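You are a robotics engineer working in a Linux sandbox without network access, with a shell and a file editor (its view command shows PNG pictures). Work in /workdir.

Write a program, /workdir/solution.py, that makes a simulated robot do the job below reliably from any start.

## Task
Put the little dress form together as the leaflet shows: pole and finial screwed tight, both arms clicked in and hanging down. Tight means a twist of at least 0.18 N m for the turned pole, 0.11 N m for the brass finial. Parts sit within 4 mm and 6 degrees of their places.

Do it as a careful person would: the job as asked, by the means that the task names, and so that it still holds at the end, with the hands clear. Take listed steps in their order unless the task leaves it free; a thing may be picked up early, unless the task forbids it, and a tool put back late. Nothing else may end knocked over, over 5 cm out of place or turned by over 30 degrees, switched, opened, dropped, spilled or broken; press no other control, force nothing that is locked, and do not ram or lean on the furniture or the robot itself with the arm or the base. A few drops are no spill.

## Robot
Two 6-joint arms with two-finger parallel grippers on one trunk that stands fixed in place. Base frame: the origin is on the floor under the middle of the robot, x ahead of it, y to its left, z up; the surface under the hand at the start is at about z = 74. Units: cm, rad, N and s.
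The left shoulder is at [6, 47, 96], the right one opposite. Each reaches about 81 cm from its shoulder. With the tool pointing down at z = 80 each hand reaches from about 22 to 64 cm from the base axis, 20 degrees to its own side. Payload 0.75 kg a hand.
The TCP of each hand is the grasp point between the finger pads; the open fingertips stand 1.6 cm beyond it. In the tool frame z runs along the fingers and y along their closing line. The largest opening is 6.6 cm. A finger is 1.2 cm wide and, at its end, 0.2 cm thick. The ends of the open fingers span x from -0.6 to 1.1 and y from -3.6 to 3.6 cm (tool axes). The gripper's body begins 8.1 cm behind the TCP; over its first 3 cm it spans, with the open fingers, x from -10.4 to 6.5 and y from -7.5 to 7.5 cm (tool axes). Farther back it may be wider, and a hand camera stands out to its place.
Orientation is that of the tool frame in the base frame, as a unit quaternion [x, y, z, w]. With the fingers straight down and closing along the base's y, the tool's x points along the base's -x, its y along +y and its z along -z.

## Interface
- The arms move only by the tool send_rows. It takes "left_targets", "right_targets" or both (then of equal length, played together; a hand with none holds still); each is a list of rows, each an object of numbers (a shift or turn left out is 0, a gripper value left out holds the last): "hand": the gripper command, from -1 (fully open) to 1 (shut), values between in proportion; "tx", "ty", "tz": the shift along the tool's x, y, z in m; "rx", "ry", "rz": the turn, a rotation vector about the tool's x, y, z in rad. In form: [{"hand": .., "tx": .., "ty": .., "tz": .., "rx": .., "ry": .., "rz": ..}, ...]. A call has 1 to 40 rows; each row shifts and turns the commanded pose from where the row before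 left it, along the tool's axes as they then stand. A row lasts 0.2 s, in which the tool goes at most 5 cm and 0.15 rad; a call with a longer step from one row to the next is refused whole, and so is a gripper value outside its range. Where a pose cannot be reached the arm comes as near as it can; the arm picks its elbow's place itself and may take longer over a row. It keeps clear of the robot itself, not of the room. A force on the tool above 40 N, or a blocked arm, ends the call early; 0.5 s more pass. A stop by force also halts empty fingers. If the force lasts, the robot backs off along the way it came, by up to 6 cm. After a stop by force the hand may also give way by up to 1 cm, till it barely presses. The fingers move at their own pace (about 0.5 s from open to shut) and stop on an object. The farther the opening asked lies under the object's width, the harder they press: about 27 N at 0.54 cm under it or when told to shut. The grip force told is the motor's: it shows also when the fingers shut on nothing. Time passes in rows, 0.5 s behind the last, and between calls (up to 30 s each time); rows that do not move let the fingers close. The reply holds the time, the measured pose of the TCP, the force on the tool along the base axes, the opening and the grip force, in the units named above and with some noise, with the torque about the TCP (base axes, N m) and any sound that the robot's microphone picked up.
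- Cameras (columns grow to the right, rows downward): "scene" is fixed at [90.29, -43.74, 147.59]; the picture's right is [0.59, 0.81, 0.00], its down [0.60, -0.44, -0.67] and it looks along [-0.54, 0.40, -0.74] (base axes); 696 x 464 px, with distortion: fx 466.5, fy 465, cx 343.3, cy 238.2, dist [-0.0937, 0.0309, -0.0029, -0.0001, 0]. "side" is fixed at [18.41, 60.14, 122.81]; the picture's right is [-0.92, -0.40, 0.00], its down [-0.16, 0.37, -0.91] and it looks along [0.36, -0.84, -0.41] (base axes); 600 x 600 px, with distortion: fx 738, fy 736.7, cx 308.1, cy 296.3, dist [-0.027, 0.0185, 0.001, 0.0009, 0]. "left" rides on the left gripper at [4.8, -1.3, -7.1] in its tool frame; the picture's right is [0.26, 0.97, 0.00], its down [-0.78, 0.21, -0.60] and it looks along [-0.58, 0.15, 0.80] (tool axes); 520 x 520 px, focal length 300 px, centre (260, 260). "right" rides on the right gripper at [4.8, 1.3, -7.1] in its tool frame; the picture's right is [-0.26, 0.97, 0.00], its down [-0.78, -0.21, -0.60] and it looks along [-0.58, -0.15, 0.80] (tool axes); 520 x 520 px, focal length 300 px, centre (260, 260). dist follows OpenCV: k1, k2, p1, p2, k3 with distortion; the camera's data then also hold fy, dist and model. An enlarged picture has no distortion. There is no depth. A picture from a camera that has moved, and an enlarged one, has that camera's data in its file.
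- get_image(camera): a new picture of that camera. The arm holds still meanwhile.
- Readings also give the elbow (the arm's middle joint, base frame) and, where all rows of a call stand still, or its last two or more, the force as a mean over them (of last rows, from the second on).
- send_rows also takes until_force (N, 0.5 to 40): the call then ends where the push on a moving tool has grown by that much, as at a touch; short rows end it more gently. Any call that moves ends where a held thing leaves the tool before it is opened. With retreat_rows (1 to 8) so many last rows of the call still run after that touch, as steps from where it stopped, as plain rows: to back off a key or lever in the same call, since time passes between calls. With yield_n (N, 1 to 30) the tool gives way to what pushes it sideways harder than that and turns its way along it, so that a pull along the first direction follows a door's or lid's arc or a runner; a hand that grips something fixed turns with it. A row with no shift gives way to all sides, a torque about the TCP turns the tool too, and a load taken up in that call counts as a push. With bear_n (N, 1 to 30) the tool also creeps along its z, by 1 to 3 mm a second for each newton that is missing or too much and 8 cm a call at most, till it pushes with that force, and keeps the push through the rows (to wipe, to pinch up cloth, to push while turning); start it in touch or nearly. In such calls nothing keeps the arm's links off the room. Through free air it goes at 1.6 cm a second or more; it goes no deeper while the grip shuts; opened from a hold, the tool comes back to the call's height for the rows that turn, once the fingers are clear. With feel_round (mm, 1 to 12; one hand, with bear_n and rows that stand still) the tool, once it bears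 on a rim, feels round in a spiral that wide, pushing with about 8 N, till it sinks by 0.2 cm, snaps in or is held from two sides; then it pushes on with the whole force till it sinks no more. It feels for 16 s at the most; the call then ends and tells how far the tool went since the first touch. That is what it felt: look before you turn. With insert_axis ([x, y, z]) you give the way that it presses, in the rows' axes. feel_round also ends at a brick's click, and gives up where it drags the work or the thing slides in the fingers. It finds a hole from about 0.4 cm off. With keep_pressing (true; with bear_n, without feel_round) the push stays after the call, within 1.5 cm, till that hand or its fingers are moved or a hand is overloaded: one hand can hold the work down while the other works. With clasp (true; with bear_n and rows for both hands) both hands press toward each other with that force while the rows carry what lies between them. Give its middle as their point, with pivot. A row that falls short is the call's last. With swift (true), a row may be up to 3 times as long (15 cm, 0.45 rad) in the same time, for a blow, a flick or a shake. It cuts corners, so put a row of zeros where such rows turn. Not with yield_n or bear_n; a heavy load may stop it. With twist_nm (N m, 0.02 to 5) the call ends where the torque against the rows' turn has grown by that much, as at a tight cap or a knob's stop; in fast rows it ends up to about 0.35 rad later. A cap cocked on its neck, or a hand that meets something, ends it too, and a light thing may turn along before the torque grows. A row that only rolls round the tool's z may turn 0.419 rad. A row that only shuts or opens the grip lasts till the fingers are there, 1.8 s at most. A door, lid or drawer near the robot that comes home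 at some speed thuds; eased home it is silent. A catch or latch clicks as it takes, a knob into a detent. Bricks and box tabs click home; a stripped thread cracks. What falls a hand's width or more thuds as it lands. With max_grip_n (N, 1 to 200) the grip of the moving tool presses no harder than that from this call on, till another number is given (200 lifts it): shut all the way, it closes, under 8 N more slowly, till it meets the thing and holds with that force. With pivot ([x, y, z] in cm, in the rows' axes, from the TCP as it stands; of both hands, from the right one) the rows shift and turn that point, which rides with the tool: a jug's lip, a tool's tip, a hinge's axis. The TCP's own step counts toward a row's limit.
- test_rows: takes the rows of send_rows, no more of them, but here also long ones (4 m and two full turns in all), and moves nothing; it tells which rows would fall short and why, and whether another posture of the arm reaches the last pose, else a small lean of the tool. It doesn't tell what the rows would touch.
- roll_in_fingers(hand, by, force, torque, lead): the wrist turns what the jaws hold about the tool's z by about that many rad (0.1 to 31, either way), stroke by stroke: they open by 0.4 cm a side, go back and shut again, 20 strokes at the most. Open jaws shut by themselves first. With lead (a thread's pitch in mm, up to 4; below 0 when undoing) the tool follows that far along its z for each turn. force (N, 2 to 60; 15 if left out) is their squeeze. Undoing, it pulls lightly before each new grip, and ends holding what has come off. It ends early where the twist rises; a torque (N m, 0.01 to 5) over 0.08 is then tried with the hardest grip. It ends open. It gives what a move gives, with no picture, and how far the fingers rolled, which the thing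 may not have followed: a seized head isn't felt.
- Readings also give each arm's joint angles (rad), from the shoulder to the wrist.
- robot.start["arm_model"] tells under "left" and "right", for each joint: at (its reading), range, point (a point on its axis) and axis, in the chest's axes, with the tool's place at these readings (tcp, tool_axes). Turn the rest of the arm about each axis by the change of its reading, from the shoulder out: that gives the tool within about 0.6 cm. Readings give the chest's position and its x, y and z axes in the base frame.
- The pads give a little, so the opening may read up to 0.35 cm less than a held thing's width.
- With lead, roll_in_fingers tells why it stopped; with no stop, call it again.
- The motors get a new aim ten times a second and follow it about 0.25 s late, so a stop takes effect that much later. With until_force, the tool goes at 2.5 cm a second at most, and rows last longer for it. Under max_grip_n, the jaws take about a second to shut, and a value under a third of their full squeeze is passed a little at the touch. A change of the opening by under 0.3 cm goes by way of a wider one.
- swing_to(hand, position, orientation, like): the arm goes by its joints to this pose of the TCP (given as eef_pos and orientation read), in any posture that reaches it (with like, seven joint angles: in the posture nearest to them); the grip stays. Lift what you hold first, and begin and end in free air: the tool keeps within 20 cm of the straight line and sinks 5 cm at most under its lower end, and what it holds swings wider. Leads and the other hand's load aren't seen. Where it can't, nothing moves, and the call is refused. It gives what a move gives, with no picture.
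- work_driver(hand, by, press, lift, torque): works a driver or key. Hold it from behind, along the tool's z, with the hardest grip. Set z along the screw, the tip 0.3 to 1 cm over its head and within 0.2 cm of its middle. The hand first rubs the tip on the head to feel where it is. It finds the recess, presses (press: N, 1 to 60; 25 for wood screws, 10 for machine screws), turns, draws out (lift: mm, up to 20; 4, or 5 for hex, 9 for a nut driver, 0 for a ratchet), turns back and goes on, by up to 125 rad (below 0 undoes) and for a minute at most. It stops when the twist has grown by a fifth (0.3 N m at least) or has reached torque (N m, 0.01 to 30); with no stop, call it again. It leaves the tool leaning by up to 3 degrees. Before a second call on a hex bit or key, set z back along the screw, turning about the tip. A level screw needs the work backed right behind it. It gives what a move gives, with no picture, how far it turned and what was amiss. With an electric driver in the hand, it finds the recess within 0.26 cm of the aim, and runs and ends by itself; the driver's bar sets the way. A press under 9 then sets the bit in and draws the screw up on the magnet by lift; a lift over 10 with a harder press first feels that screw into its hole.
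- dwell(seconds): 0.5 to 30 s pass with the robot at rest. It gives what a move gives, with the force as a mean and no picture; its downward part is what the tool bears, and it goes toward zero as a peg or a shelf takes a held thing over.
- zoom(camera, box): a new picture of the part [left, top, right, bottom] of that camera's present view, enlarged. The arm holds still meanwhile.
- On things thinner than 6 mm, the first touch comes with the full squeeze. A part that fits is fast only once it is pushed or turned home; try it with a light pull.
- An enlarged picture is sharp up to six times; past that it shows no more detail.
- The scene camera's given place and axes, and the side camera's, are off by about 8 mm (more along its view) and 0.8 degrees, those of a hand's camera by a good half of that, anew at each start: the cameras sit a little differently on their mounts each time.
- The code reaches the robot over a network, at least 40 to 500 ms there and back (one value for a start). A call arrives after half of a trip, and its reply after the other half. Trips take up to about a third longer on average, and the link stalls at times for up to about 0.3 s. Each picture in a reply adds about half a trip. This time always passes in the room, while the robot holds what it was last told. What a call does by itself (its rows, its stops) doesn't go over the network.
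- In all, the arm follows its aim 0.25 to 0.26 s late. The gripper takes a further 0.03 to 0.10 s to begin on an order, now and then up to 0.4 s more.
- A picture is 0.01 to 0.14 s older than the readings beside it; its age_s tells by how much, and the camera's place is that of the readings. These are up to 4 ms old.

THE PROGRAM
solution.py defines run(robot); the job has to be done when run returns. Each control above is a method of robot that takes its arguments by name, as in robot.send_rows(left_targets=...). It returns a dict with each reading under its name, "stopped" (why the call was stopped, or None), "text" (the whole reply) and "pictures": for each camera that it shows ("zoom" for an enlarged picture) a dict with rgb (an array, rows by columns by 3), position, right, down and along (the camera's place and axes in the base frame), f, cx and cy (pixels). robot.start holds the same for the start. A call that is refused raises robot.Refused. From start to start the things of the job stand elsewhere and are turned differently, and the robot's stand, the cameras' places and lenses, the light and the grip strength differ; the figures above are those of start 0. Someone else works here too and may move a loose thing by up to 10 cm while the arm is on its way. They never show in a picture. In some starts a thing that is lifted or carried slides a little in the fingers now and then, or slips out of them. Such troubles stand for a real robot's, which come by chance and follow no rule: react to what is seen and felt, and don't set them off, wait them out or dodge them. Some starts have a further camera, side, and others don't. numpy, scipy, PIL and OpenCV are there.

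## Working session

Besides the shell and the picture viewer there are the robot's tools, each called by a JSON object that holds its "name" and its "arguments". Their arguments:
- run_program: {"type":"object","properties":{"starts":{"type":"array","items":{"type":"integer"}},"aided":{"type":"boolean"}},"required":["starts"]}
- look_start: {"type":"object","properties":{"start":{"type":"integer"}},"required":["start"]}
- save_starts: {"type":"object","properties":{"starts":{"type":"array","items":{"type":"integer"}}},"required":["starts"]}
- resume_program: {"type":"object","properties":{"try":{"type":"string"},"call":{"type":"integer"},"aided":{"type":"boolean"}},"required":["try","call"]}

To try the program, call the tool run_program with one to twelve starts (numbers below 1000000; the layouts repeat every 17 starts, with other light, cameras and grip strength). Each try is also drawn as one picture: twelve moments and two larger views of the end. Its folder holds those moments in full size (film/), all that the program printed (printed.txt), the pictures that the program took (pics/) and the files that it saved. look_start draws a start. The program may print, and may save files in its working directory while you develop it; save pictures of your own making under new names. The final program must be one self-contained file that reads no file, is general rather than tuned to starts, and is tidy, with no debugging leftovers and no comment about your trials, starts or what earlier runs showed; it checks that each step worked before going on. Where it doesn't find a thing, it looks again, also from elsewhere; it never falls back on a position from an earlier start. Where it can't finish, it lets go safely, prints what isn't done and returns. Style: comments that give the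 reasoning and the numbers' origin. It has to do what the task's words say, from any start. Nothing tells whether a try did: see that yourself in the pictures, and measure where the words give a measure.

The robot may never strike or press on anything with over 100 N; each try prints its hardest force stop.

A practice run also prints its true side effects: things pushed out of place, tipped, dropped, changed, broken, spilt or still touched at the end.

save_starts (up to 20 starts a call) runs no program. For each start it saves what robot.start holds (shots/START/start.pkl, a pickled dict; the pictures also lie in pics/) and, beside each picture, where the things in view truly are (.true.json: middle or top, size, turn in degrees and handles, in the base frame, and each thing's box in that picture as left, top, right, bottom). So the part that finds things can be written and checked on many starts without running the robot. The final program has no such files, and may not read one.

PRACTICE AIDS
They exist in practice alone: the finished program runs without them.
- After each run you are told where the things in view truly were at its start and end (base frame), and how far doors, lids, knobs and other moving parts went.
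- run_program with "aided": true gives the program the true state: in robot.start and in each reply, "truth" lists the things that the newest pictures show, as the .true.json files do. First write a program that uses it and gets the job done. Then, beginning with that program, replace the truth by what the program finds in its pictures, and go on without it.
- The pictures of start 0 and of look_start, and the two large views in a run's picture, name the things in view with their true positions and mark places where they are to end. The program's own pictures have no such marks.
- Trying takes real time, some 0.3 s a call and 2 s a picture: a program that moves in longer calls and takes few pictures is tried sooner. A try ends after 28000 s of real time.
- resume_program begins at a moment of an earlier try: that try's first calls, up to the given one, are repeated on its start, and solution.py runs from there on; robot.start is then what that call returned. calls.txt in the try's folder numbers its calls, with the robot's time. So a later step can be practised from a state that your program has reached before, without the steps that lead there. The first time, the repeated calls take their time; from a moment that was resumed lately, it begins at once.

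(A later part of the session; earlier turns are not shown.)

```bash
cd /workdir && wc -l src/* dev/*.py && ls runs | tail -30
```

```text
     8 src/00_head.py
   133 src/10_geometry.py
   148 src/20_solids.py
    36 src/25_shapes.py
   182 src/30_picture.py
   110 src/40_belief.py
   257 src/50_hand.py
   198 src/60_room.py
   135 src/70_sight.py
   189 src/80_skills.py
    80 src/85_fitting.py
    54 dev/ba.py
    56 dev/ba2.py
    18 dev/base0.py
     9 dev/build.py
    19 dev/e1.py
    18 dev/e2.py
    39 dev/e3.py
    28 dev/e4.py
     6 dev/e5.py
    20 dev/h2.py
    97 dev/harness.py
    57 dev/kin.py
    13 dev/lib.py
    68 dev/rig.py
     8 dev/shapes0.py
    11 dev/sheet.py
    22 dev/t_arm.py
    29 dev/t_ba.py
    15 dev/t_cal.py
    35 dev/t_ekf.py
    34 dev/t_err.py
     8 dev/t_fk.py
    35 dev/t_fric.py
    17 dev/t_grip.py
    15 dev/t_prof.py
    22 dev/t_torso.py
   134 dev/vis0.py
  2363 total
002_start9
003_start0
004_start12
005_start12
006_start12
007_start0
008_start0
009_start0
010_start0
011_start0
012_start0
013_start0
014_start0
015_start0
016_start0
017_start0
018_start0
019_start0
020_start0
021_start0
022_start0
023_start0
024_start0
```

```bash
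cd /workdir && cat src/00_head.py src/10_geometry.py src/20_solids.py src/25_shapes.py
```

```text
"""Put the little dress form together, in the leaflet's order."""
import itertools
from collections import namedtuple

import cv2
import numpy as np
from scipy.spatial import ConvexHull
from scipy.spatial.transform import Rotation
# ---------------------------------------------------------------------------------------------
# Geometry and kinematics. Poses are 4x4 matrices, lengths cm, angles rad.
# ---------------------------------------------------------------------------------------------
UP = np.array([0.0, 0.0, 1.0])
DEG = np.pi / 180
TABLE_Z = 74.0


def unit(v):
    v = np.asarray(v, float)
    return v / (np.linalg.norm(v, axis=-1, keepdims=True) + 1e-12)


def about(axis, angle):
    """Rotation matrices about coordinate axis 0, 1 or 2; angle may be an array."""
    angle = np.asarray(angle, float)
    i, j = (axis + 1) % 3, (axis + 2) % 3
    R = np.zeros(angle.shape + (3, 3))
    R[..., axis, axis] = 1
    R[..., i, i] = R[..., j, j] = np.cos(angle)
    R[..., j, i] = np.sin(angle)
    R[..., i, j] = -np.sin(angle)
    return R


def turn(vector):
    return cv2.Rodrigues(np.asarray(vector, float))[0]


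def turn_of(R):
    return Rotation.from_matrix(R).as_rotvec()


def turn_between(a, b):
    """The smallest rotation that takes direction a to direction b."""
    axis = np.cross(a, b)
    return turn(unit(axis) * np.arctan2(np.linalg.norm(axis), np.dot(a, b)))


def angle_between(a, b):
    return np.arctan2(np.linalg.norm(np.cross(a, b)), np.dot(a, b))


def heading(v):
    return np.arctan2(v[1], v[0])


def level(azimuth):
    return np.array([np.cos(azimuth), np.sin(azimuth), 0.0])


def frame(p=(0, 0, 0), R=np.eye(3)):
    T = np.zeros(np.shape(R)[:-2] + (4, 4))
    T[..., :3, :3], T[..., :3, 3], T[..., 3, 3] = R, p, 1
    return T


def inverse(T):
    return frame(-T[:3, 3] @ T[:3, :3], T[:3, :3].T)


def carry(T, points):
    """Points given in frame T, expressed in T's parent frame."""
    return np.asarray(points, float) @ T[:3, :3].T + T[:3, 3]


def shifted(T, shift):
    return frame(T[:3, 3] + shift, T[:3, :3])


def nudged(T, twist):
    """T shifted by twist[:3] and turned about its own origin by twist[3:], in parent axes."""
    return frame(T[:3, 3] + twist[:3], turn(twist[3:]) @ T[:3, :3])


def twist_between(A, B):
    return np.r_[B[:3, 3] - A[:3, 3], turn_of(B[:3, :3] @ A[:3, :3].T)]


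def screws(axes, origin, point):
    """Twists (as columns) at `point` for unit shifts along, then turns about, three axes."""
    return np.block([[axes, np.cross(axes.T, point - origin).T], [np.zeros((3, 3)), axes]])


# Link lengths as robot.start["arm_model"] gives them. The upper arm is cranked (30 by 6 cm).
UPPER_ARM, CRANK, FOREARM, HAND = 30.587, 0.1959, 30.004, 19.975
TOOL_AXES = np.array([[0, 0, 1.0], [0, 1, 0], [-1, 0, 0]])
SHOULDER = {"left": np.array([6, 47, 96.0]), "right": np.array([6, -47, 96.0])}
MIRROR = {"left": np.array([-1, 1, 1, -1, 1, -1.0]), "right": np.ones(6)}
JOINT_LOW = np.array([-3.054, -1.815, 0.035, -3.054, -1.832, -3.054])
JOINT_HIGH = np.array([3.054, 1.221, 3.106, 3.054, 2.199, 3.054])


def chain(shoulder, q):
    """Tool pose, elbow, wrist and the six joint axes; q may be a stack of postures."""
    q = np.moveaxis(np.asarray(q, float), -1, 0)
    waist = about(2, q[0])
    elbow = shoulder + (waist @ about(1, q[1] + CRANK))[..., 2] * UPPER_ARM
    forearm = waist @ about(1, q[1] + q[2] - np.pi / 2)
    wrist = elbow + forearm[..., 0] * FOREARM
    rolled = forearm @ about(0, q[3])
    R = rolled @ about(1, q[4]) @ about(0, q[5]) @ TOOL_AXES
    axes = [waist[..., 2], waist[..., 1], waist[..., 1], forearm[..., 0], rolled[..., 1], R[..., 2]]
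    return frame(wrist + R[..., 2] * HAND, R), elbow, wrist, axes


def jacobian(shoulder, q, point=None):
    T, elbow, wrist, axes = chain(shoulder, q)
    point = T[:3, 3] if point is None else point
    origins = np.array([shoulder, shoulder, elbow, wrist, wrist, wrist])
    return np.vstack([np.cross(axes, point - origins).T, np.transpose(axes)])


def solve_arm(shoulder, T):
    """Both elbow-up postures (wrist bent down, wrist bent up) for a tool pose, or none."""
    R = T[:3, :3]
    w = T[:3, 3] - R[:, 2] * HAND - shoulder
    d = np.linalg.norm(w)
    if not 5 < d < UPPER_ARM + FOREARM:
        return []
    q0 = heading(w)
    q1 = (np.arctan2(np.hypot(w[0], w[1]), w[2]) - CRANK
          - np.arccos((UPPER_ARM ** 2 + d * d - FOREARM ** 2) / (2 * UPPER_ARM * d)))
    q2 = np.pi + CRANK - np.arccos((UPPER_ARM ** 2 + FOREARM ** 2 - d * d) / (2 * UPPER_ARM * FOREARM))
    M = (about(2, q0) @ about(1, q1 + q2 - np.pi / 2)).T @ R @ TOOL_AXES.T
    bend = np.arccos(np.clip(M[0, 0], -1, 1))
    return [np.array([q0, q1, q2, np.arctan2(s * M[1, 0], -s * M[2, 0]), s * bend,
                      np.arctan2(s * M[0, 1], s * M[0, 2])]) for s in (1, -1)]


def tool_axes(azimuth, pitch=0.0, roll=0.0):
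    """Fingers leaning from straight down toward `azimuth`; at roll 0 the camera trails below."""
    return about(2, azimuth) @ about(1, np.pi / 2 - pitch) @ about(0, roll) @ TOOL_AXES
# ---------------------------------------------------------------------------------------------
# Solids: what edges they show to a camera and what they hide
# ---------------------------------------------------------------------------------------------
OUTLINE, CREASE, TAPE = 0, 1, 2


def section_terms(phi):
    """Terms of a cross-section's radius. The last is the torso's bust, on the -y side."""
    off_front = np.abs((phi + 1.5 * np.pi) % (2 * np.pi) - np.pi)
    return np.stack([np.ones_like(phi), np.sin(phi), np.cos(2 * phi), np.sin(3 * phi),
                     np.cos(4 * phi), np.exp(-((off_front - 0.42) / 0.33) ** 2)], -1)


class Lathe:
    """A solid round its z axis. Profile rows run up the outside and down a bore:
    (height, kind of edge there, radius, further terms of an unround section)."""
    CELLS = 50  # per cm, in the table that tells inside from outside

    def __init__(self, colour, profile, pose=np.eye(4)):
        self.colour, self.pose = colour, pose
        rows = np.array([list(row) + [0] * (8 - len(row)) for row in profile], float)
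        self.z, self.kind, self.radius = rows[:, 0], rows[:, 1], rows[:, 2:]
        self.round = not self.radius[:, 1:].any()
        self.floor = self.z.min() - 0.1
        corners = np.c_[self.radius[:, 0], self.z - self.floor] * self.CELLS
        table = np.zeros(corners.max(0).astype(int)[::-1] + 8, np.uint8)
        corners[self.radius[:, 0] == 0, 0] = -5
        cv2.fillPoly(table, [np.round(corners * 16).astype(np.int32)], 1, shift=4)
        # Shrunk a little, so that a point on the surface does not hide itself.
        self.inside = cv2.erode(table, np.ones((5, 5), np.uint8))
        self.middle = UP * (self.z.min() + self.z.max()) / 2
        self.reach = np.hypot(np.abs(self.radius).sum(1), self.z - self.middle[2]).max()
        self.run = np.r_[0, np.cumsum(np.hypot(np.diff(self.z), np.diff(self.radius[:, 0])))]

    def surface(self, k, phi):
        """Point, tangent round the axis and tangent along the profile at row k (fractional)."""
        i = np.clip(k.astype(int), 0, len(self.z) - 2)
        rise, growth = np.diff(self.z)[i], np.diff(self.radius, axis=0)[i]
        terms = self.radius[i] + growth * (k - i)[:, None]
        if self.round:
            r, r_phi, r_k = terms[:, 0], 0 * k, growth[:, 0]
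        else:
            basis = section_terms(phi)
            r, r_k = (terms * basis).sum(1), (growth * basis).sum(1)
            r_phi = ((terms * section_terms(phi + 1e-3)).sum(1) - r) / 1e-3
        c, s = np.cos(phi), np.sin(phi)
        return (np.c_[r * c, r * s, self.z[i] + rise * (k - i)],
                np.c_[r_phi * c - r * s, r_phi * s + r * c, 0 * k], np.c_[r_k * c, r_k * s, rise])

    def facing(self, k, phi, eye):
        point, round_axis, along = self.surface(k, phi)
        return (unit(np.cross(round_axis, along)) * unit(eye - point)).sum(1)

    def edge_spots(self, eye, gap):
        """(k, phi, kind, runs along the profile) of edges seen from eye, about gap apart."""
        last = len(self.z) - 1
        rings = [i for i in range(last) if self.radius[i, 0] > 0]
        counts = [max(8, int(2 * np.pi * self.radius[i, 0] / gap)) for i in rings]
        k = np.repeat(rings, counts).astype(float)
        phi = np.concatenate([(np.arange(n) + i % 2 / 2) * 2 * np.pi / n for i, n in zip(rings, counts)])
        below, above = (self.facing((k + d) % last, phi, eye) for d in (-1e-3, 1e-3))
        kind = np.where(below * above < 0, OUTLINE, self.kind[k.astype(int)])
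        shown = (below * above < 0) | ((kind > 0) & (np.minimum(below, above) > 0.25 * (kind == TAPE)))
        # Between the rings the outline lies where the surface turns away from the eye.
        steps = np.interp(np.arange(gap / 2, self.run[-1], gap), self.run, np.arange(last + 1))
        around = np.linspace(0, 2 * np.pi, 37)
        f = self.facing(np.repeat(steps, 37), np.tile(around, len(steps)), eye).reshape(-1, 37)
        i, j = np.nonzero(f[:, :-1] * f[:, 1:] < 0)
        limb = around[j] + around[1] * f[i, j] / (f[i, j] - f[i, j + 1])
        return (np.r_[k[shown], steps[i]], np.r_[phi[shown], limb], np.r_[kind[shown], 0 * i],
                np.r_[np.zeros(shown.sum(), bool), np.ones(len(i), bool)])

    def edges(self, eye, gap):
        k, phi, kind, lengthwise = self.edge_spots(carry(inverse(self.pose), eye), gap)
        point, round_axis, along = self.surface(k, phi)
        tangent = unit(np.where(lengthwise[:, None], along, round_axis))
        return carry(self.pose, point), tangent @ self.pose[:3, :3].T, kind

    def skin(self, eye, count=60):
        """Points spread over the side that faces the eye."""
        fine = np.linspace(0, len(self.z) - 1, 200)
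        area = np.cumsum(np.gradient(np.interp(fine, np.arange(len(self.z)), self.run))
                         * np.interp(fine, np.arange(len(self.z)), self.radius[:, 0]) + 1e-9)
        k = np.interp((np.arange(count) + 0.5) / count * area[-1], area, fine)
        phi = np.arange(count) * 2.39996  # the golden angle spreads them evenly
        front = self.facing(k, phi, carry(inverse(self.pose), eye)) > 0.35
        return carry(self.pose, self.surface(k[front], phi[front])[0])

    def hides(self, points, eye):
        back = inverse(self.pose)
        points, eye = carry(back, points), carry(back, eye)
        ray = unit(eye - points)
        nearest = ((self.middle - points) * ray).sum(1)
        half = np.sqrt(np.maximum(self.reach ** 2 + nearest ** 2 - ((self.middle - points) ** 2).sum(1), 0))
        start = np.maximum(nearest - half, 0.03)
        end = np.minimum(nearest + half, np.linalg.norm(eye - points, axis=1))
        hit = end > start
        if hit.any():
            t = start[hit, None] + (end - start)[hit, None] * np.linspace(0, 1, 50) ** 1.5
            x, y, z = np.moveaxis(points[hit, None] + ray[hit, None] * t[..., None], -1, 0)
            r = np.hypot(x, y)
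            if not self.round:
                terms = np.stack([np.interp(z, self.z[1:-1], c[1:-1]) for c in self.radius.T], -1)
                r *= terms[..., 0] / (terms * section_terms(np.arctan2(y, x))).sum(-1)
            rows, columns = self.inside.shape
            hit[hit] = self.inside[np.clip(np.rint((z - self.floor) * self.CELLS).astype(int), 0, rows - 1),
                                   np.minimum(np.rint(r * self.CELLS).astype(int), columns - 1)].any(1)
        return hit


class Block:
    """A convex solid given by its corners."""

    def __init__(self, corners):
        self.corners = np.array(corners, float)
        hull = ConvexHull(self.corners)
        self.planes = np.unique(hull.equations.round(4), axis=0)
        ridges = {tuple(sorted(pair)) for face in hull.simplices for pair in itertools.combinations(face, 2)}
        self.shell = np.vstack([np.linspace(a, b, int(np.linalg.norm(a - b) / 2.5) + 2)
                                for a, b in self.corners[np.array(list(ridges))]])
        self.shell = np.unique(self.shell.round(2), axis=0)

    def distance(self, points):
        """A lower bound of the distance from the solid; negative inside."""
        return (points @ self.planes[:, :3].T + self.planes[:, 3]).max(-1)

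    def hides(self, points, eye, margin=0.08):
        a = points @ self.planes[:, :3].T + self.planes[:, 3] - margin
        b = self.planes[:, :3] @ eye + self.planes[:, 3] - margin
        crossing = a / np.where(a == b, 1, a - b)
        enter, leave = np.where(a > 0, crossing, 0).max(1), np.where(b > 0, crossing, 1).min(1)
        return (enter < leave) & ~((a > 0) & (b > 0)).any(1)


def box(x, y, z):
    return Block(list(itertools.product(x, y, z)))


def hidden(points, eye, screens):
    """Which points lie behind one of the screens, each a (pose, solids) pair."""
    out = np.zeros(len(points), bool)
    for pose, solids in screens:
        back = inverse(pose)
        local, local_eye = carry(back, points), carry(back, eye)
        for solid in solids:
            if not out.all():
                out[~out] = solid.hides(local[~out], local_eye)
    return out
# The parts, measured from enlarged pictures. Each has its origin in the middle of its underside,
# but for the padded arm: its origin is where the peg leaves the washer, the peg runs along x.
FOOT = [Lathe("iron", [(0, 0, 0), (0, 0, 5.484), (0.402, 0, 5.476), (0.512, 0, 5.405), (1.27, 0, 2.697),
                       (1.851, 0, 1.715), (2.2, 1, 1.7), (2.2, 0, 0)]),
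        Lathe("steel", [(2.2, 0, 0), (2.2, 1, 0.29), (3.864, 0, 0.29), (4, 0, 0.19), (4, 0, 0)])]
DISH = [Lathe("brass", [(0, 0, 0.39), (0, 0, 2.362), (0.308, 0, 2.781), (1.42, 1, 2.784), (1.42, 1, 2.634),
                        (0.632, 1, 2.536), (0.424, 1, 0.339), (0, 0, 0.39)])]
POLE = [Lathe("wood", [(0, 0, 0), (0, 0, 1.368), (0.6, 0, 1.38), (1.12, 0, 0.9), (1.618, 0, 0.891),
                       (2.889, 0, 1.304), (3.593, 0, 1.283), (4.238, 0, 1.235), (5.212, 0, 0.906),
                       (5.86, 0, 0.79), (6.15, 0, 1.17), (6.45, 1, 1.19), (6.5, 0, 0)]),
        Lathe("steel", [(6.5, 0, 0), (6.5, 1, 0.5), (12.178, 0, 0.495), (12.6, 0, 0.294), (12.6, 0, 0)])]
COLLAR = [Lathe("brass", [(0, 0, 0.55), (0, 0, 1.354), (0.14, 0, 1.51), (1.221, 1, 1.504), (1.375, 1, 1.356),
                          (1.38, 1, 0.62), (1.271, 1, 0.54), (0, 0, 0.55)])]
CAP = [Lathe("wood", [(0, 0, 0.3), (0, 0, 1.374), (0.136, 0, 1.527), (0.854, 0, 1.532), (0.998, 0, 1.163),
                      (1.004, 1, 0.279), (0, 0, 0.3)])]
FINIAL = [Lathe("brass", [(0, 0, 0), (0, 0, 0.831), (0.237, 0, 0.848), (0.633, 0, 0.601), (0.993, 0, 0.638),
                          (1.42, 0, 1.136), (2.337, 0, 1.206), (3.063, 0, 0.515), (3.584, 0, 0.102), (3.6, 0, 0)])]
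SOCKET = np.array([5.0, 0.1, 15.48])  # mouth of the hole in the shoulder on the torso's +x side
TORSO = [Lathe("linen", [(0, 0, 0), (0, 0, 3.83, 0.08, 0.58, 0, 0.07), (1.2, 0, 3.95, 0.1, 0.6, 0, 0.07),
                         (2.56, 2, 4.03, 0.12, 0.61, 0.01, 0.07), (4.2, 0, 3.62, 0.13, 0.58, 0, 0.06),
                         (6.0, 0, 3.03, 0.08, 0.48, 0, 0.06), (7.72, 2, 2.59, 0, 0.35, 0, 0.04),
                         (9.4, 0, 2.77, -0.06, 0.37, 0, 0.04), (11, 0, 3.07, -0.17, 0.42, -0.05, 0, 0.22),
                         (12.46, 2, 3.31, -0.2, 0.53, -0.07, 0.03, 0.75), (14, 0, 3.25, -0.24, 0.61, 0, 0, 0.09),
                         (15.6, 0, 2.92, 0.03, 0.88, 0.09, 0.11), (16.8, 0, 2.5, 0.25, 1.01, 0.13, 0.26),
                         (17.6, 0, 1.87, 0.15, 0.55, 0.08, 0.08), (18.38, 2, 1.4, 0.1, 0.01),
                         (20, 1, 1.31, 0, 0.01), (20, 0, 0)]),
         Lathe("brass", [(20, 0, 0), (20, 1, 0.235), (21.81, 0, 0.235), (21.9, 0, 0.16), (21.9, 0, 0)])]
TORSO += [Lathe("wood", [(3.6, 0, 0.31), (3.92, 0, 1.045), (4.92, 1, 1.05), (5, 0, 0.97), (5, 0, 0.44),
                         (4.87, 1, 0.31), (3.6, 0, 0.31)], frame(SOCKET * [0, 1, 1], about(1, s * np.pi / 2)))
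          for s in (1, -1)]
ARM = [Lathe("linen", [(-14.55, 0, 0), (-14.52, 0, 0.22), (-14.3, 0, 0.5), (-13.84, 0, 0.63), (-7, 0, 0.87),
                       (0, 0, 1.08), (0.51, 0, 0.95), (0.82, 0, 0.69), (1, 0, 0.3), (1, 0, 0)],
             frame((-1.11, 0, 0.4), about(1, 0.074))),
       Lathe("wood", [(-0.6, 0, 0), (-0.6, 0, 0.95), (0, 1, 0.95), (0, 0, 0)], frame(R=about(1, np.pi / 2))),
       Lathe("brass", [(0, 0, 0), (0, 1, 0.295), (0.74, 0, 0.29), (0.98, 0, 0.15), (0.98, 0, 0)],
             frame(R=about(1, np.pi / 2)))]
```

```bash
cd /workdir && cat src/30_picture.py src/40_belief.py
```

```text
# ---------------------------------------------------------------------------------------------
# Pictures: fitting a known shape to the edges in one picture
# ---------------------------------------------------------------------------------------------
def camera_pose(picture):
    u, _, vt = np.linalg.svd(np.c_[picture["right"], picture["down"], picture["along"]])
    return frame(picture["position"], u @ vt)


class View:
    """A picture without distortion and the best present guess at its camera's pose."""

    def __init__(self, picture):
        self.rgb = np.ascontiguousarray(picture["rgb"])
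        self.pose = camera_pose(picture)
        self.focal = float(picture["f"])
        self.centre = np.array([picture["cx"], picture["cy"]]) - 0.5  # pixel centres count from 0
        if picture.get("dist") is not None:
            given, wanted = (np.array([[self.focal, 0, self.centre[0]], [0, fy, self.centre[1]], [0, 0, 1]])
                             for fy in (picture["fy"], self.focal))
            self.rgb = cv2.undistort(self.rgb, given, np.array(picture["dist"], float), None, wanted)
        self.size = np.array(self.rgb.shape[1::-1])
        # The root evens out the grain between dark and bright areas.
        self.tone = np.sqrt(cv2.GaussianBlur(self.rgb.astype(np.float32), (0, 0), 0.7) + 4)
        self.slope = [cv2.Sobel(self.tone, cv2.CV_32F, i, 1 - i, scale=1 / 8) for i in (1, 0)]
        self.grain = max(float(np.median(np.linalg.norm(self.slope[0][::4, ::4], axis=2))), 0.04)

    @property
    def eye(self):
        return self.pose[:3, 3]

    def project(self, points):
        local = (np.asarray(points, float) - self.eye) @ self.pose[:3, :3]
        return local[..., :2] / np.maximum(local[..., 2:], 1e-3) * self.focal + self.centre

    def ray(self, pixel):
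        return unit(self.pose[:3, :3] @ np.r_[(pixel - self.centre) / self.focal, 1])

    def on_plane(self, pixel, z):
        ray = self.ray(pixel)
        return self.eye + ray * (z - self.eye[2]) / min(ray[2], -1e-3)

    def shows(self, points, screens=()):
        pixel = self.project(points)
        seen = ((pixel > 3) & (pixel < self.size - 4)).all(1)
        seen[seen] = ~hidden(points[seen], self.eye, screens)
        return seen

    def pixel_rates(self, points, origin):
        """How the points' pixels move with a twist about origin: shape (n, 2, 6)."""
        R = self.pose[:3, :3]
        local = (points - self.eye) @ R
        by_shift = (R.T[:2] - (local[:, :2] / local[:, 2:])[..., None] * R[:, 2]) \
            * (self.focal / local[:, 2])[:, None, None]
        return np.concatenate([by_shift, np.cross((points - origin)[:, None], by_shift)], 2)

    def edge_strength(self, pixel, normal, kind, reach, tape_px):
        """Strength of an edge (or of a dark line) in half-pixel steps along each normal."""
        steps = np.arange(-reach, reach + 0.1, 0.5)
        tangent = normal[:, ::-1] * [-1, 1]

        def sample(image, rows=slice(None), offset=0.0):
            line = pixel[rows, None] + normal[rows, None] * (steps + offset)[:, None]
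            return sum(cv2.remap(image, (line + d * tangent[rows, None]).astype(np.float32), None,
                                 cv2.INTER_LINEAR, borderMode=cv2.BORDER_REPLICATE) for d in (-1.5, 0, 1.5)) / 3

        gx, gy = sample(self.slope[0]), sample(self.slope[1])
        across, along = (((gx * d[:, :1, None] + gy * d[:, 1:, None]) ** 2).sum(2) for d in (normal, tangent))
        strength = np.sqrt(np.maximum(across - 3 * along, 0))
        tape = kind == TAPE
        if tape.any():
            one, middle, other = (sample(self.tone, tape, d).sum(2) for d in (-tape_px, 0, tape_px))
            strength[tape] = np.maximum(np.minimum(one, other) - middle, 0) / 4
        return steps, strength


class Edges:
    """The edges that a shape at `pose` would show in a view."""

    def __init__(self, view, solids, pose, screens, spacing=5):
        distance = np.linalg.norm(pose[:3, 3] - view.eye)
        self.px_per_cm = view.focal / distance
        eye = carry(inverse(pose), view.eye)
        gap = max(spacing / self.px_per_cm, 0.08)
        points, tangent, kind = map(np.concatenate, zip(*(solid.edges(eye, gap) for solid in solids)))
        own = ~hidden(points, eye, [(np.eye(4), solids)])
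        seen = own.copy()
        seen[own] = view.shows(carry(pose, points[own]), screens)
        self.share = seen.sum() / max(own.sum(), 1)
        self.points, self.tangent, self.kind = points[seen], tangent[seen], kind[seen]

    def pixels(self, view, pose):
        pixel = view.project(carry(pose, self.points))
        tangent = unit(view.project(carry(pose, self.points + 0.01 * self.tangent)) - pixel)
        return pixel, tangent[:, ::-1] * [1, -1]

    def peaks(self, view, pose, reach):
        """Pixels, normals, and for each the offsets and weights of the edges found nearby."""
        pixel, normal = self.pixels(view, pose)
        steps, s = view.edge_strength(pixel, normal, self.kind, reach, max(2.0, 0.12 * self.px_per_cm))
        a, b, c = s[:, :-2], s[:, 1:-1], s[:, 2:]
        peak = (b > a) & (b >= c)
        offset = steps[1:-1] + peak * 0.25 * (a - c) / np.minimum(a - 2 * b + c, -1e-6)
        # Clear of the grain counts most; among clear edges the stronger one is preferred.
        weight = peak * b ** 4 / (b ** 4 + (2.2 * view.grain) ** 4) * (0.5 + 0.5 * b / (b + 0.5))
        return pixel, normal, offset, weight


def nearest_edge(offset, weight, now, width):
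    """Soft choice among the edges near each point: their mean offset and the trust in it."""
    pull = weight * np.exp(-0.5 * ((offset - now[:, None]) / width) ** 2)
    total = pull.sum(1)
    return (pull * offset).sum(1) / (total + 1e-9), total / (total + 0.15)


def best_shift(view, pixel, normal, kind, spread):
    """The shift in the picture, within the 2x2 covariance `spread`, that lays most edges."""
    reach = min(3.2 * np.sqrt(np.linalg.eigvalsh(spread)[-1]), 200)
    scale = min(1.0, 30 / reach)
    n = int(reach * scale) + 1
    low, high = np.floor(pixel.min(0) - reach - 4).astype(int), np.ceil(pixel.max(0) + reach + 4).astype(int)
    low, high = np.maximum(low, 0), np.minimum(high, view.size)
    gx, gy = (g[low[1]:high[1], low[0]:high[0]] for g in view.slope)
    xx, xy, yy = (gx * gx).sum(2), (gx * gy).sum(2), (gy * gy).sum(2)
    direction = np.rint(np.arctan2(normal[:, 1], normal[:, 0]) / np.pi * 8).astype(int) % 8
    cells = np.rint((pixel - low + 0.5) * scale - 0.5).astype(int) + 2
    votes = np.zeros((2 * n + 1, 2 * n + 1))
    for d in np.unique(direction):
        c, s = np.cos(d * np.pi / 8), np.sin(d * np.pi / 8)
        across = c * c * xx + 2 * c * s * xy + s * s * yy
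        power = np.maximum(across - 3 * (xx + yy - across), 0)
        support = cv2.dilate((power / (power + (4 * view.grain) ** 2)).astype(np.float32), np.ones((3, 3)))
        support = cv2.resize(support, None, fx=scale, fy=scale, interpolation=cv2.INTER_AREA)
        support = np.pad(cv2.GaussianBlur(support, (0, 0), 0.8), n + 2)
        for x, y in cells[direction == d]:
            votes += support[y:y + 2 * n + 1, x:x + 2 * n + 1]
    shifts = np.stack(np.meshgrid(np.arange(-n, n + 1), np.arange(-n, n + 1)), -1) / scale
    unlikely = ((shifts @ np.linalg.inv(spread + np.eye(2))) * shifts).sum(-1)
    return shifts.reshape(-1, 2)[np.argmax(votes / len(kind) - 0.006 * unlikely)], 1 / scale


class Fit:
    """A shape fitted to a view, starting from a guess whose twist has covariance `prior`."""
    PIXEL_SD = 1.0  # neighbouring edge points share their errors, so each counts for little

    def __init__(self, view, solids, guess, prior, screens):
        self.pose, self.support, self.share, self.count = guess, 0.0, 0.0, 0
        edges = Edges(view, solids, guess, screens)
        self.share = edges.share
        if len(edges.points) < 10:
            return
        stiffness = np.linalg.inv(prior + 1e-10 * np.eye(6))
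        rates = view.pixel_rates(carry(guess, edges.points), guess[:3, 3])
        mean = rates.mean(0)
        spread = mean @ prior @ mean.T
        width = np.sqrt(np.einsum("nij,jk,nik->", rates, prior, rates) / len(rates))
        if width > 3:
            shift, cell = best_shift(view, *edges.pixels(view, guess), edges.kind, spread)
            gain = prior @ mean.T @ np.linalg.inv(spread + 0.25 * np.eye(2))
            self.pose = nudged(guess, gain @ shift)
            left = prior - gain @ mean @ prior
            width = max(1.5 * cell, np.sqrt(np.einsum("nij,jk,nik->", rates, left, rates) / len(rates)))
        widths = np.geomspace(np.clip(width, 1.5, 9), 0.8, 4 if width < 3 else 7)
        for step, width in enumerate(widths):
            if step in (0, 3) and np.abs(self.pose - guess).max() > 0.03:
                edges = Edges(view, solids, self.pose, screens)
                if len(edges.points) < 10:
                    return
            pixel, normal, offset, weight = edges.peaks(view, self.pose, np.ceil(2.5 * width + 1))
            rates = view.pixel_rates(carry(self.pose, edges.points), self.pose[:3, 3])
            J = np.einsum("ni,nij->nj", normal, rates)
            so_far, move = twist_between(guess, self.pose), np.zeros(6)
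            for _ in range(3):
                target, trust = nearest_edge(offset, weight, J @ move, width)
                weighted = J.T * trust / max(width, self.PIXEL_SD) ** 2
                self.information = weighted @ J
                self.evidence = weighted @ (target + J @ so_far)
                move = np.linalg.solve(self.information + stiffness, self.evidence) - so_far
            self.pose = nudged(self.pose, move)
        self.twist = so_far + move
        self.surprise = self.twist @ stiffness @ self.twist
        self.edges, self.share, self.count = edges, edges.share, len(trust)
        self.support = float(nearest_edge(offset, weight, J @ move, 0.9)[1].mean() / 0.85)
# ---------------------------------------------------------------------------------------------
# Belief: one Kalman filter over the arms' errors, the cameras' mounts and the parts' poses
# ---------------------------------------------------------------------------------------------
class Belief:
    """Holds the joint covariance. Each node keeps its own estimate and takes corrections."""

    def __init__(self):
        self.covariance, self.nodes = np.zeros((0, 0)), []

    def add(self, node, sd):
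        node.belief, node.slot = self, len(self.covariance) + np.arange(len(sd))
        self.covariance = np.pad(self.covariance, (0, len(sd)))
        self.nodes.append(node)
        self.forget(node.slot, sd)

    def forget(self, slot, sd):
        self.covariance[slot], self.covariance[:, slot] = 0, 0
        self.loosen(slot, sd)

    def loosen(self, slot, sd):
        self.covariance[slot, slot] += np.square(sd)

    def blank(self):
        return np.zeros((6, len(self.covariance)))

    def spread(self, H):
        return H @ self.covariance @ H.T

    def update(self, H, information, evidence):
        """Take in a measurement of H @ state, given in information form (may be singular)."""
        PH = self.covariance @ H.T
        gain = PH @ np.linalg.inv(np.eye(len(H)) + information @ H @ PH)
        self.covariance -= gain @ information @ PH.T
        self.covariance = (self.covariance + self.covariance.T) / 2
        change = gain @ evidence
        for node in self.nodes:
            node.correct(change[node.slot])


class Linkage:
    """Where an arm's tool truly is. The readings are off by joint offsets (the task's 2 to 6
    degrees) and by the place of the arm's base; a small wandering error covers the rest."""
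    SD = np.r_[0.03, 0.02, 0.02, 0.05, 0.04, 0.04, [0.5] * 3, 0.007, 0.007, 1e-4]
    WANDER_SD = np.r_[[0.07] * 3, [0.003] * 3]

    def __init__(self, belief, side):
        self.shoulder, self.joints = SHOULDER[side], np.zeros(6)
        self.errors = np.zeros(18)  # joint offsets, twist of the base, wandering twist of the tool
        belief.add(self, np.r_[self.SD, self.WANDER_SD])

    def correct(self, change):
        self.errors += change

    def base(self):
        return nudged(frame(self.shoulder), self.errors[6:12]) @ frame(-self.shoulder)

    def tool(self, q):
        T = self.base() @ chain(self.shoulder, q + self.errors[:6])[0]
        return frame(T[..., :3, 3] + self.errors[12:15], turn(self.errors[15:]) @ T[..., :3, :3])

    def postures(self, T):
        """The joint readings at which the tool truly is at T."""
        T = inverse(self.base()) @ nudged(T, -self.errors[12:])
        return [q - self.errors[:6] for q in solve_arm(self.shoulder, T)]

    @property
    def pose(self):
        return self.tool(self.joints)

    def sensitivity(self, point):
        H = self.belief.blank()
        H[:, self.slot] = np.hstack([jacobian(self.shoulder, self.joints + self.errors[:6], point),
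                                     screws(np.eye(3), self.shoulder, point),
                                     screws(np.eye(3), self.pose[:3, 3], point)])
        return H

    def moved_to(self, q):
        """The wandering error fades with the way that the joints have gone."""
        keep = np.exp(-np.abs(q - self.joints).sum() / 0.8)
        self.joints, slot = q, self.slot[12:]
        self.errors[12:] *= keep
        self.belief.covariance[slot] *= keep
        self.belief.covariance[:, slot] *= keep
        self.belief.loosen(slot, self.WANDER_SD * np.sqrt(1 - keep ** 2))


class Body:
    """A camera or a part. It rides on a parent (an arm or a part), or stands in the room."""

    def __init__(self, belief, parent, local, sd):
        self.parent, self.local = parent, local
        belief.add(self, sd)

    def correct(self, change):
        self.local = nudged(self.local, change)

    @property
    def pose(self):
        return self.local if self.parent is None else self.parent.pose @ self.local

    def sensitivity(self, point):
        H = self.belief.blank() if self.parent is None else self.parent.sensitivity(point)
        axes = np.eye(3) if self.parent is None else self.parent.pose[:3, :3]
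        H[:, self.slot] = screws(axes, self.pose[:3, 3], point)
        return H

    def put(self, parent, pose, sd):
        """Start afresh at this pose in the room, from now on riding on parent."""
        self.parent, self.local = parent, pose if parent is None else inverse(parent.pose) @ pose
        self.belief.forget(self.slot, sd)
```

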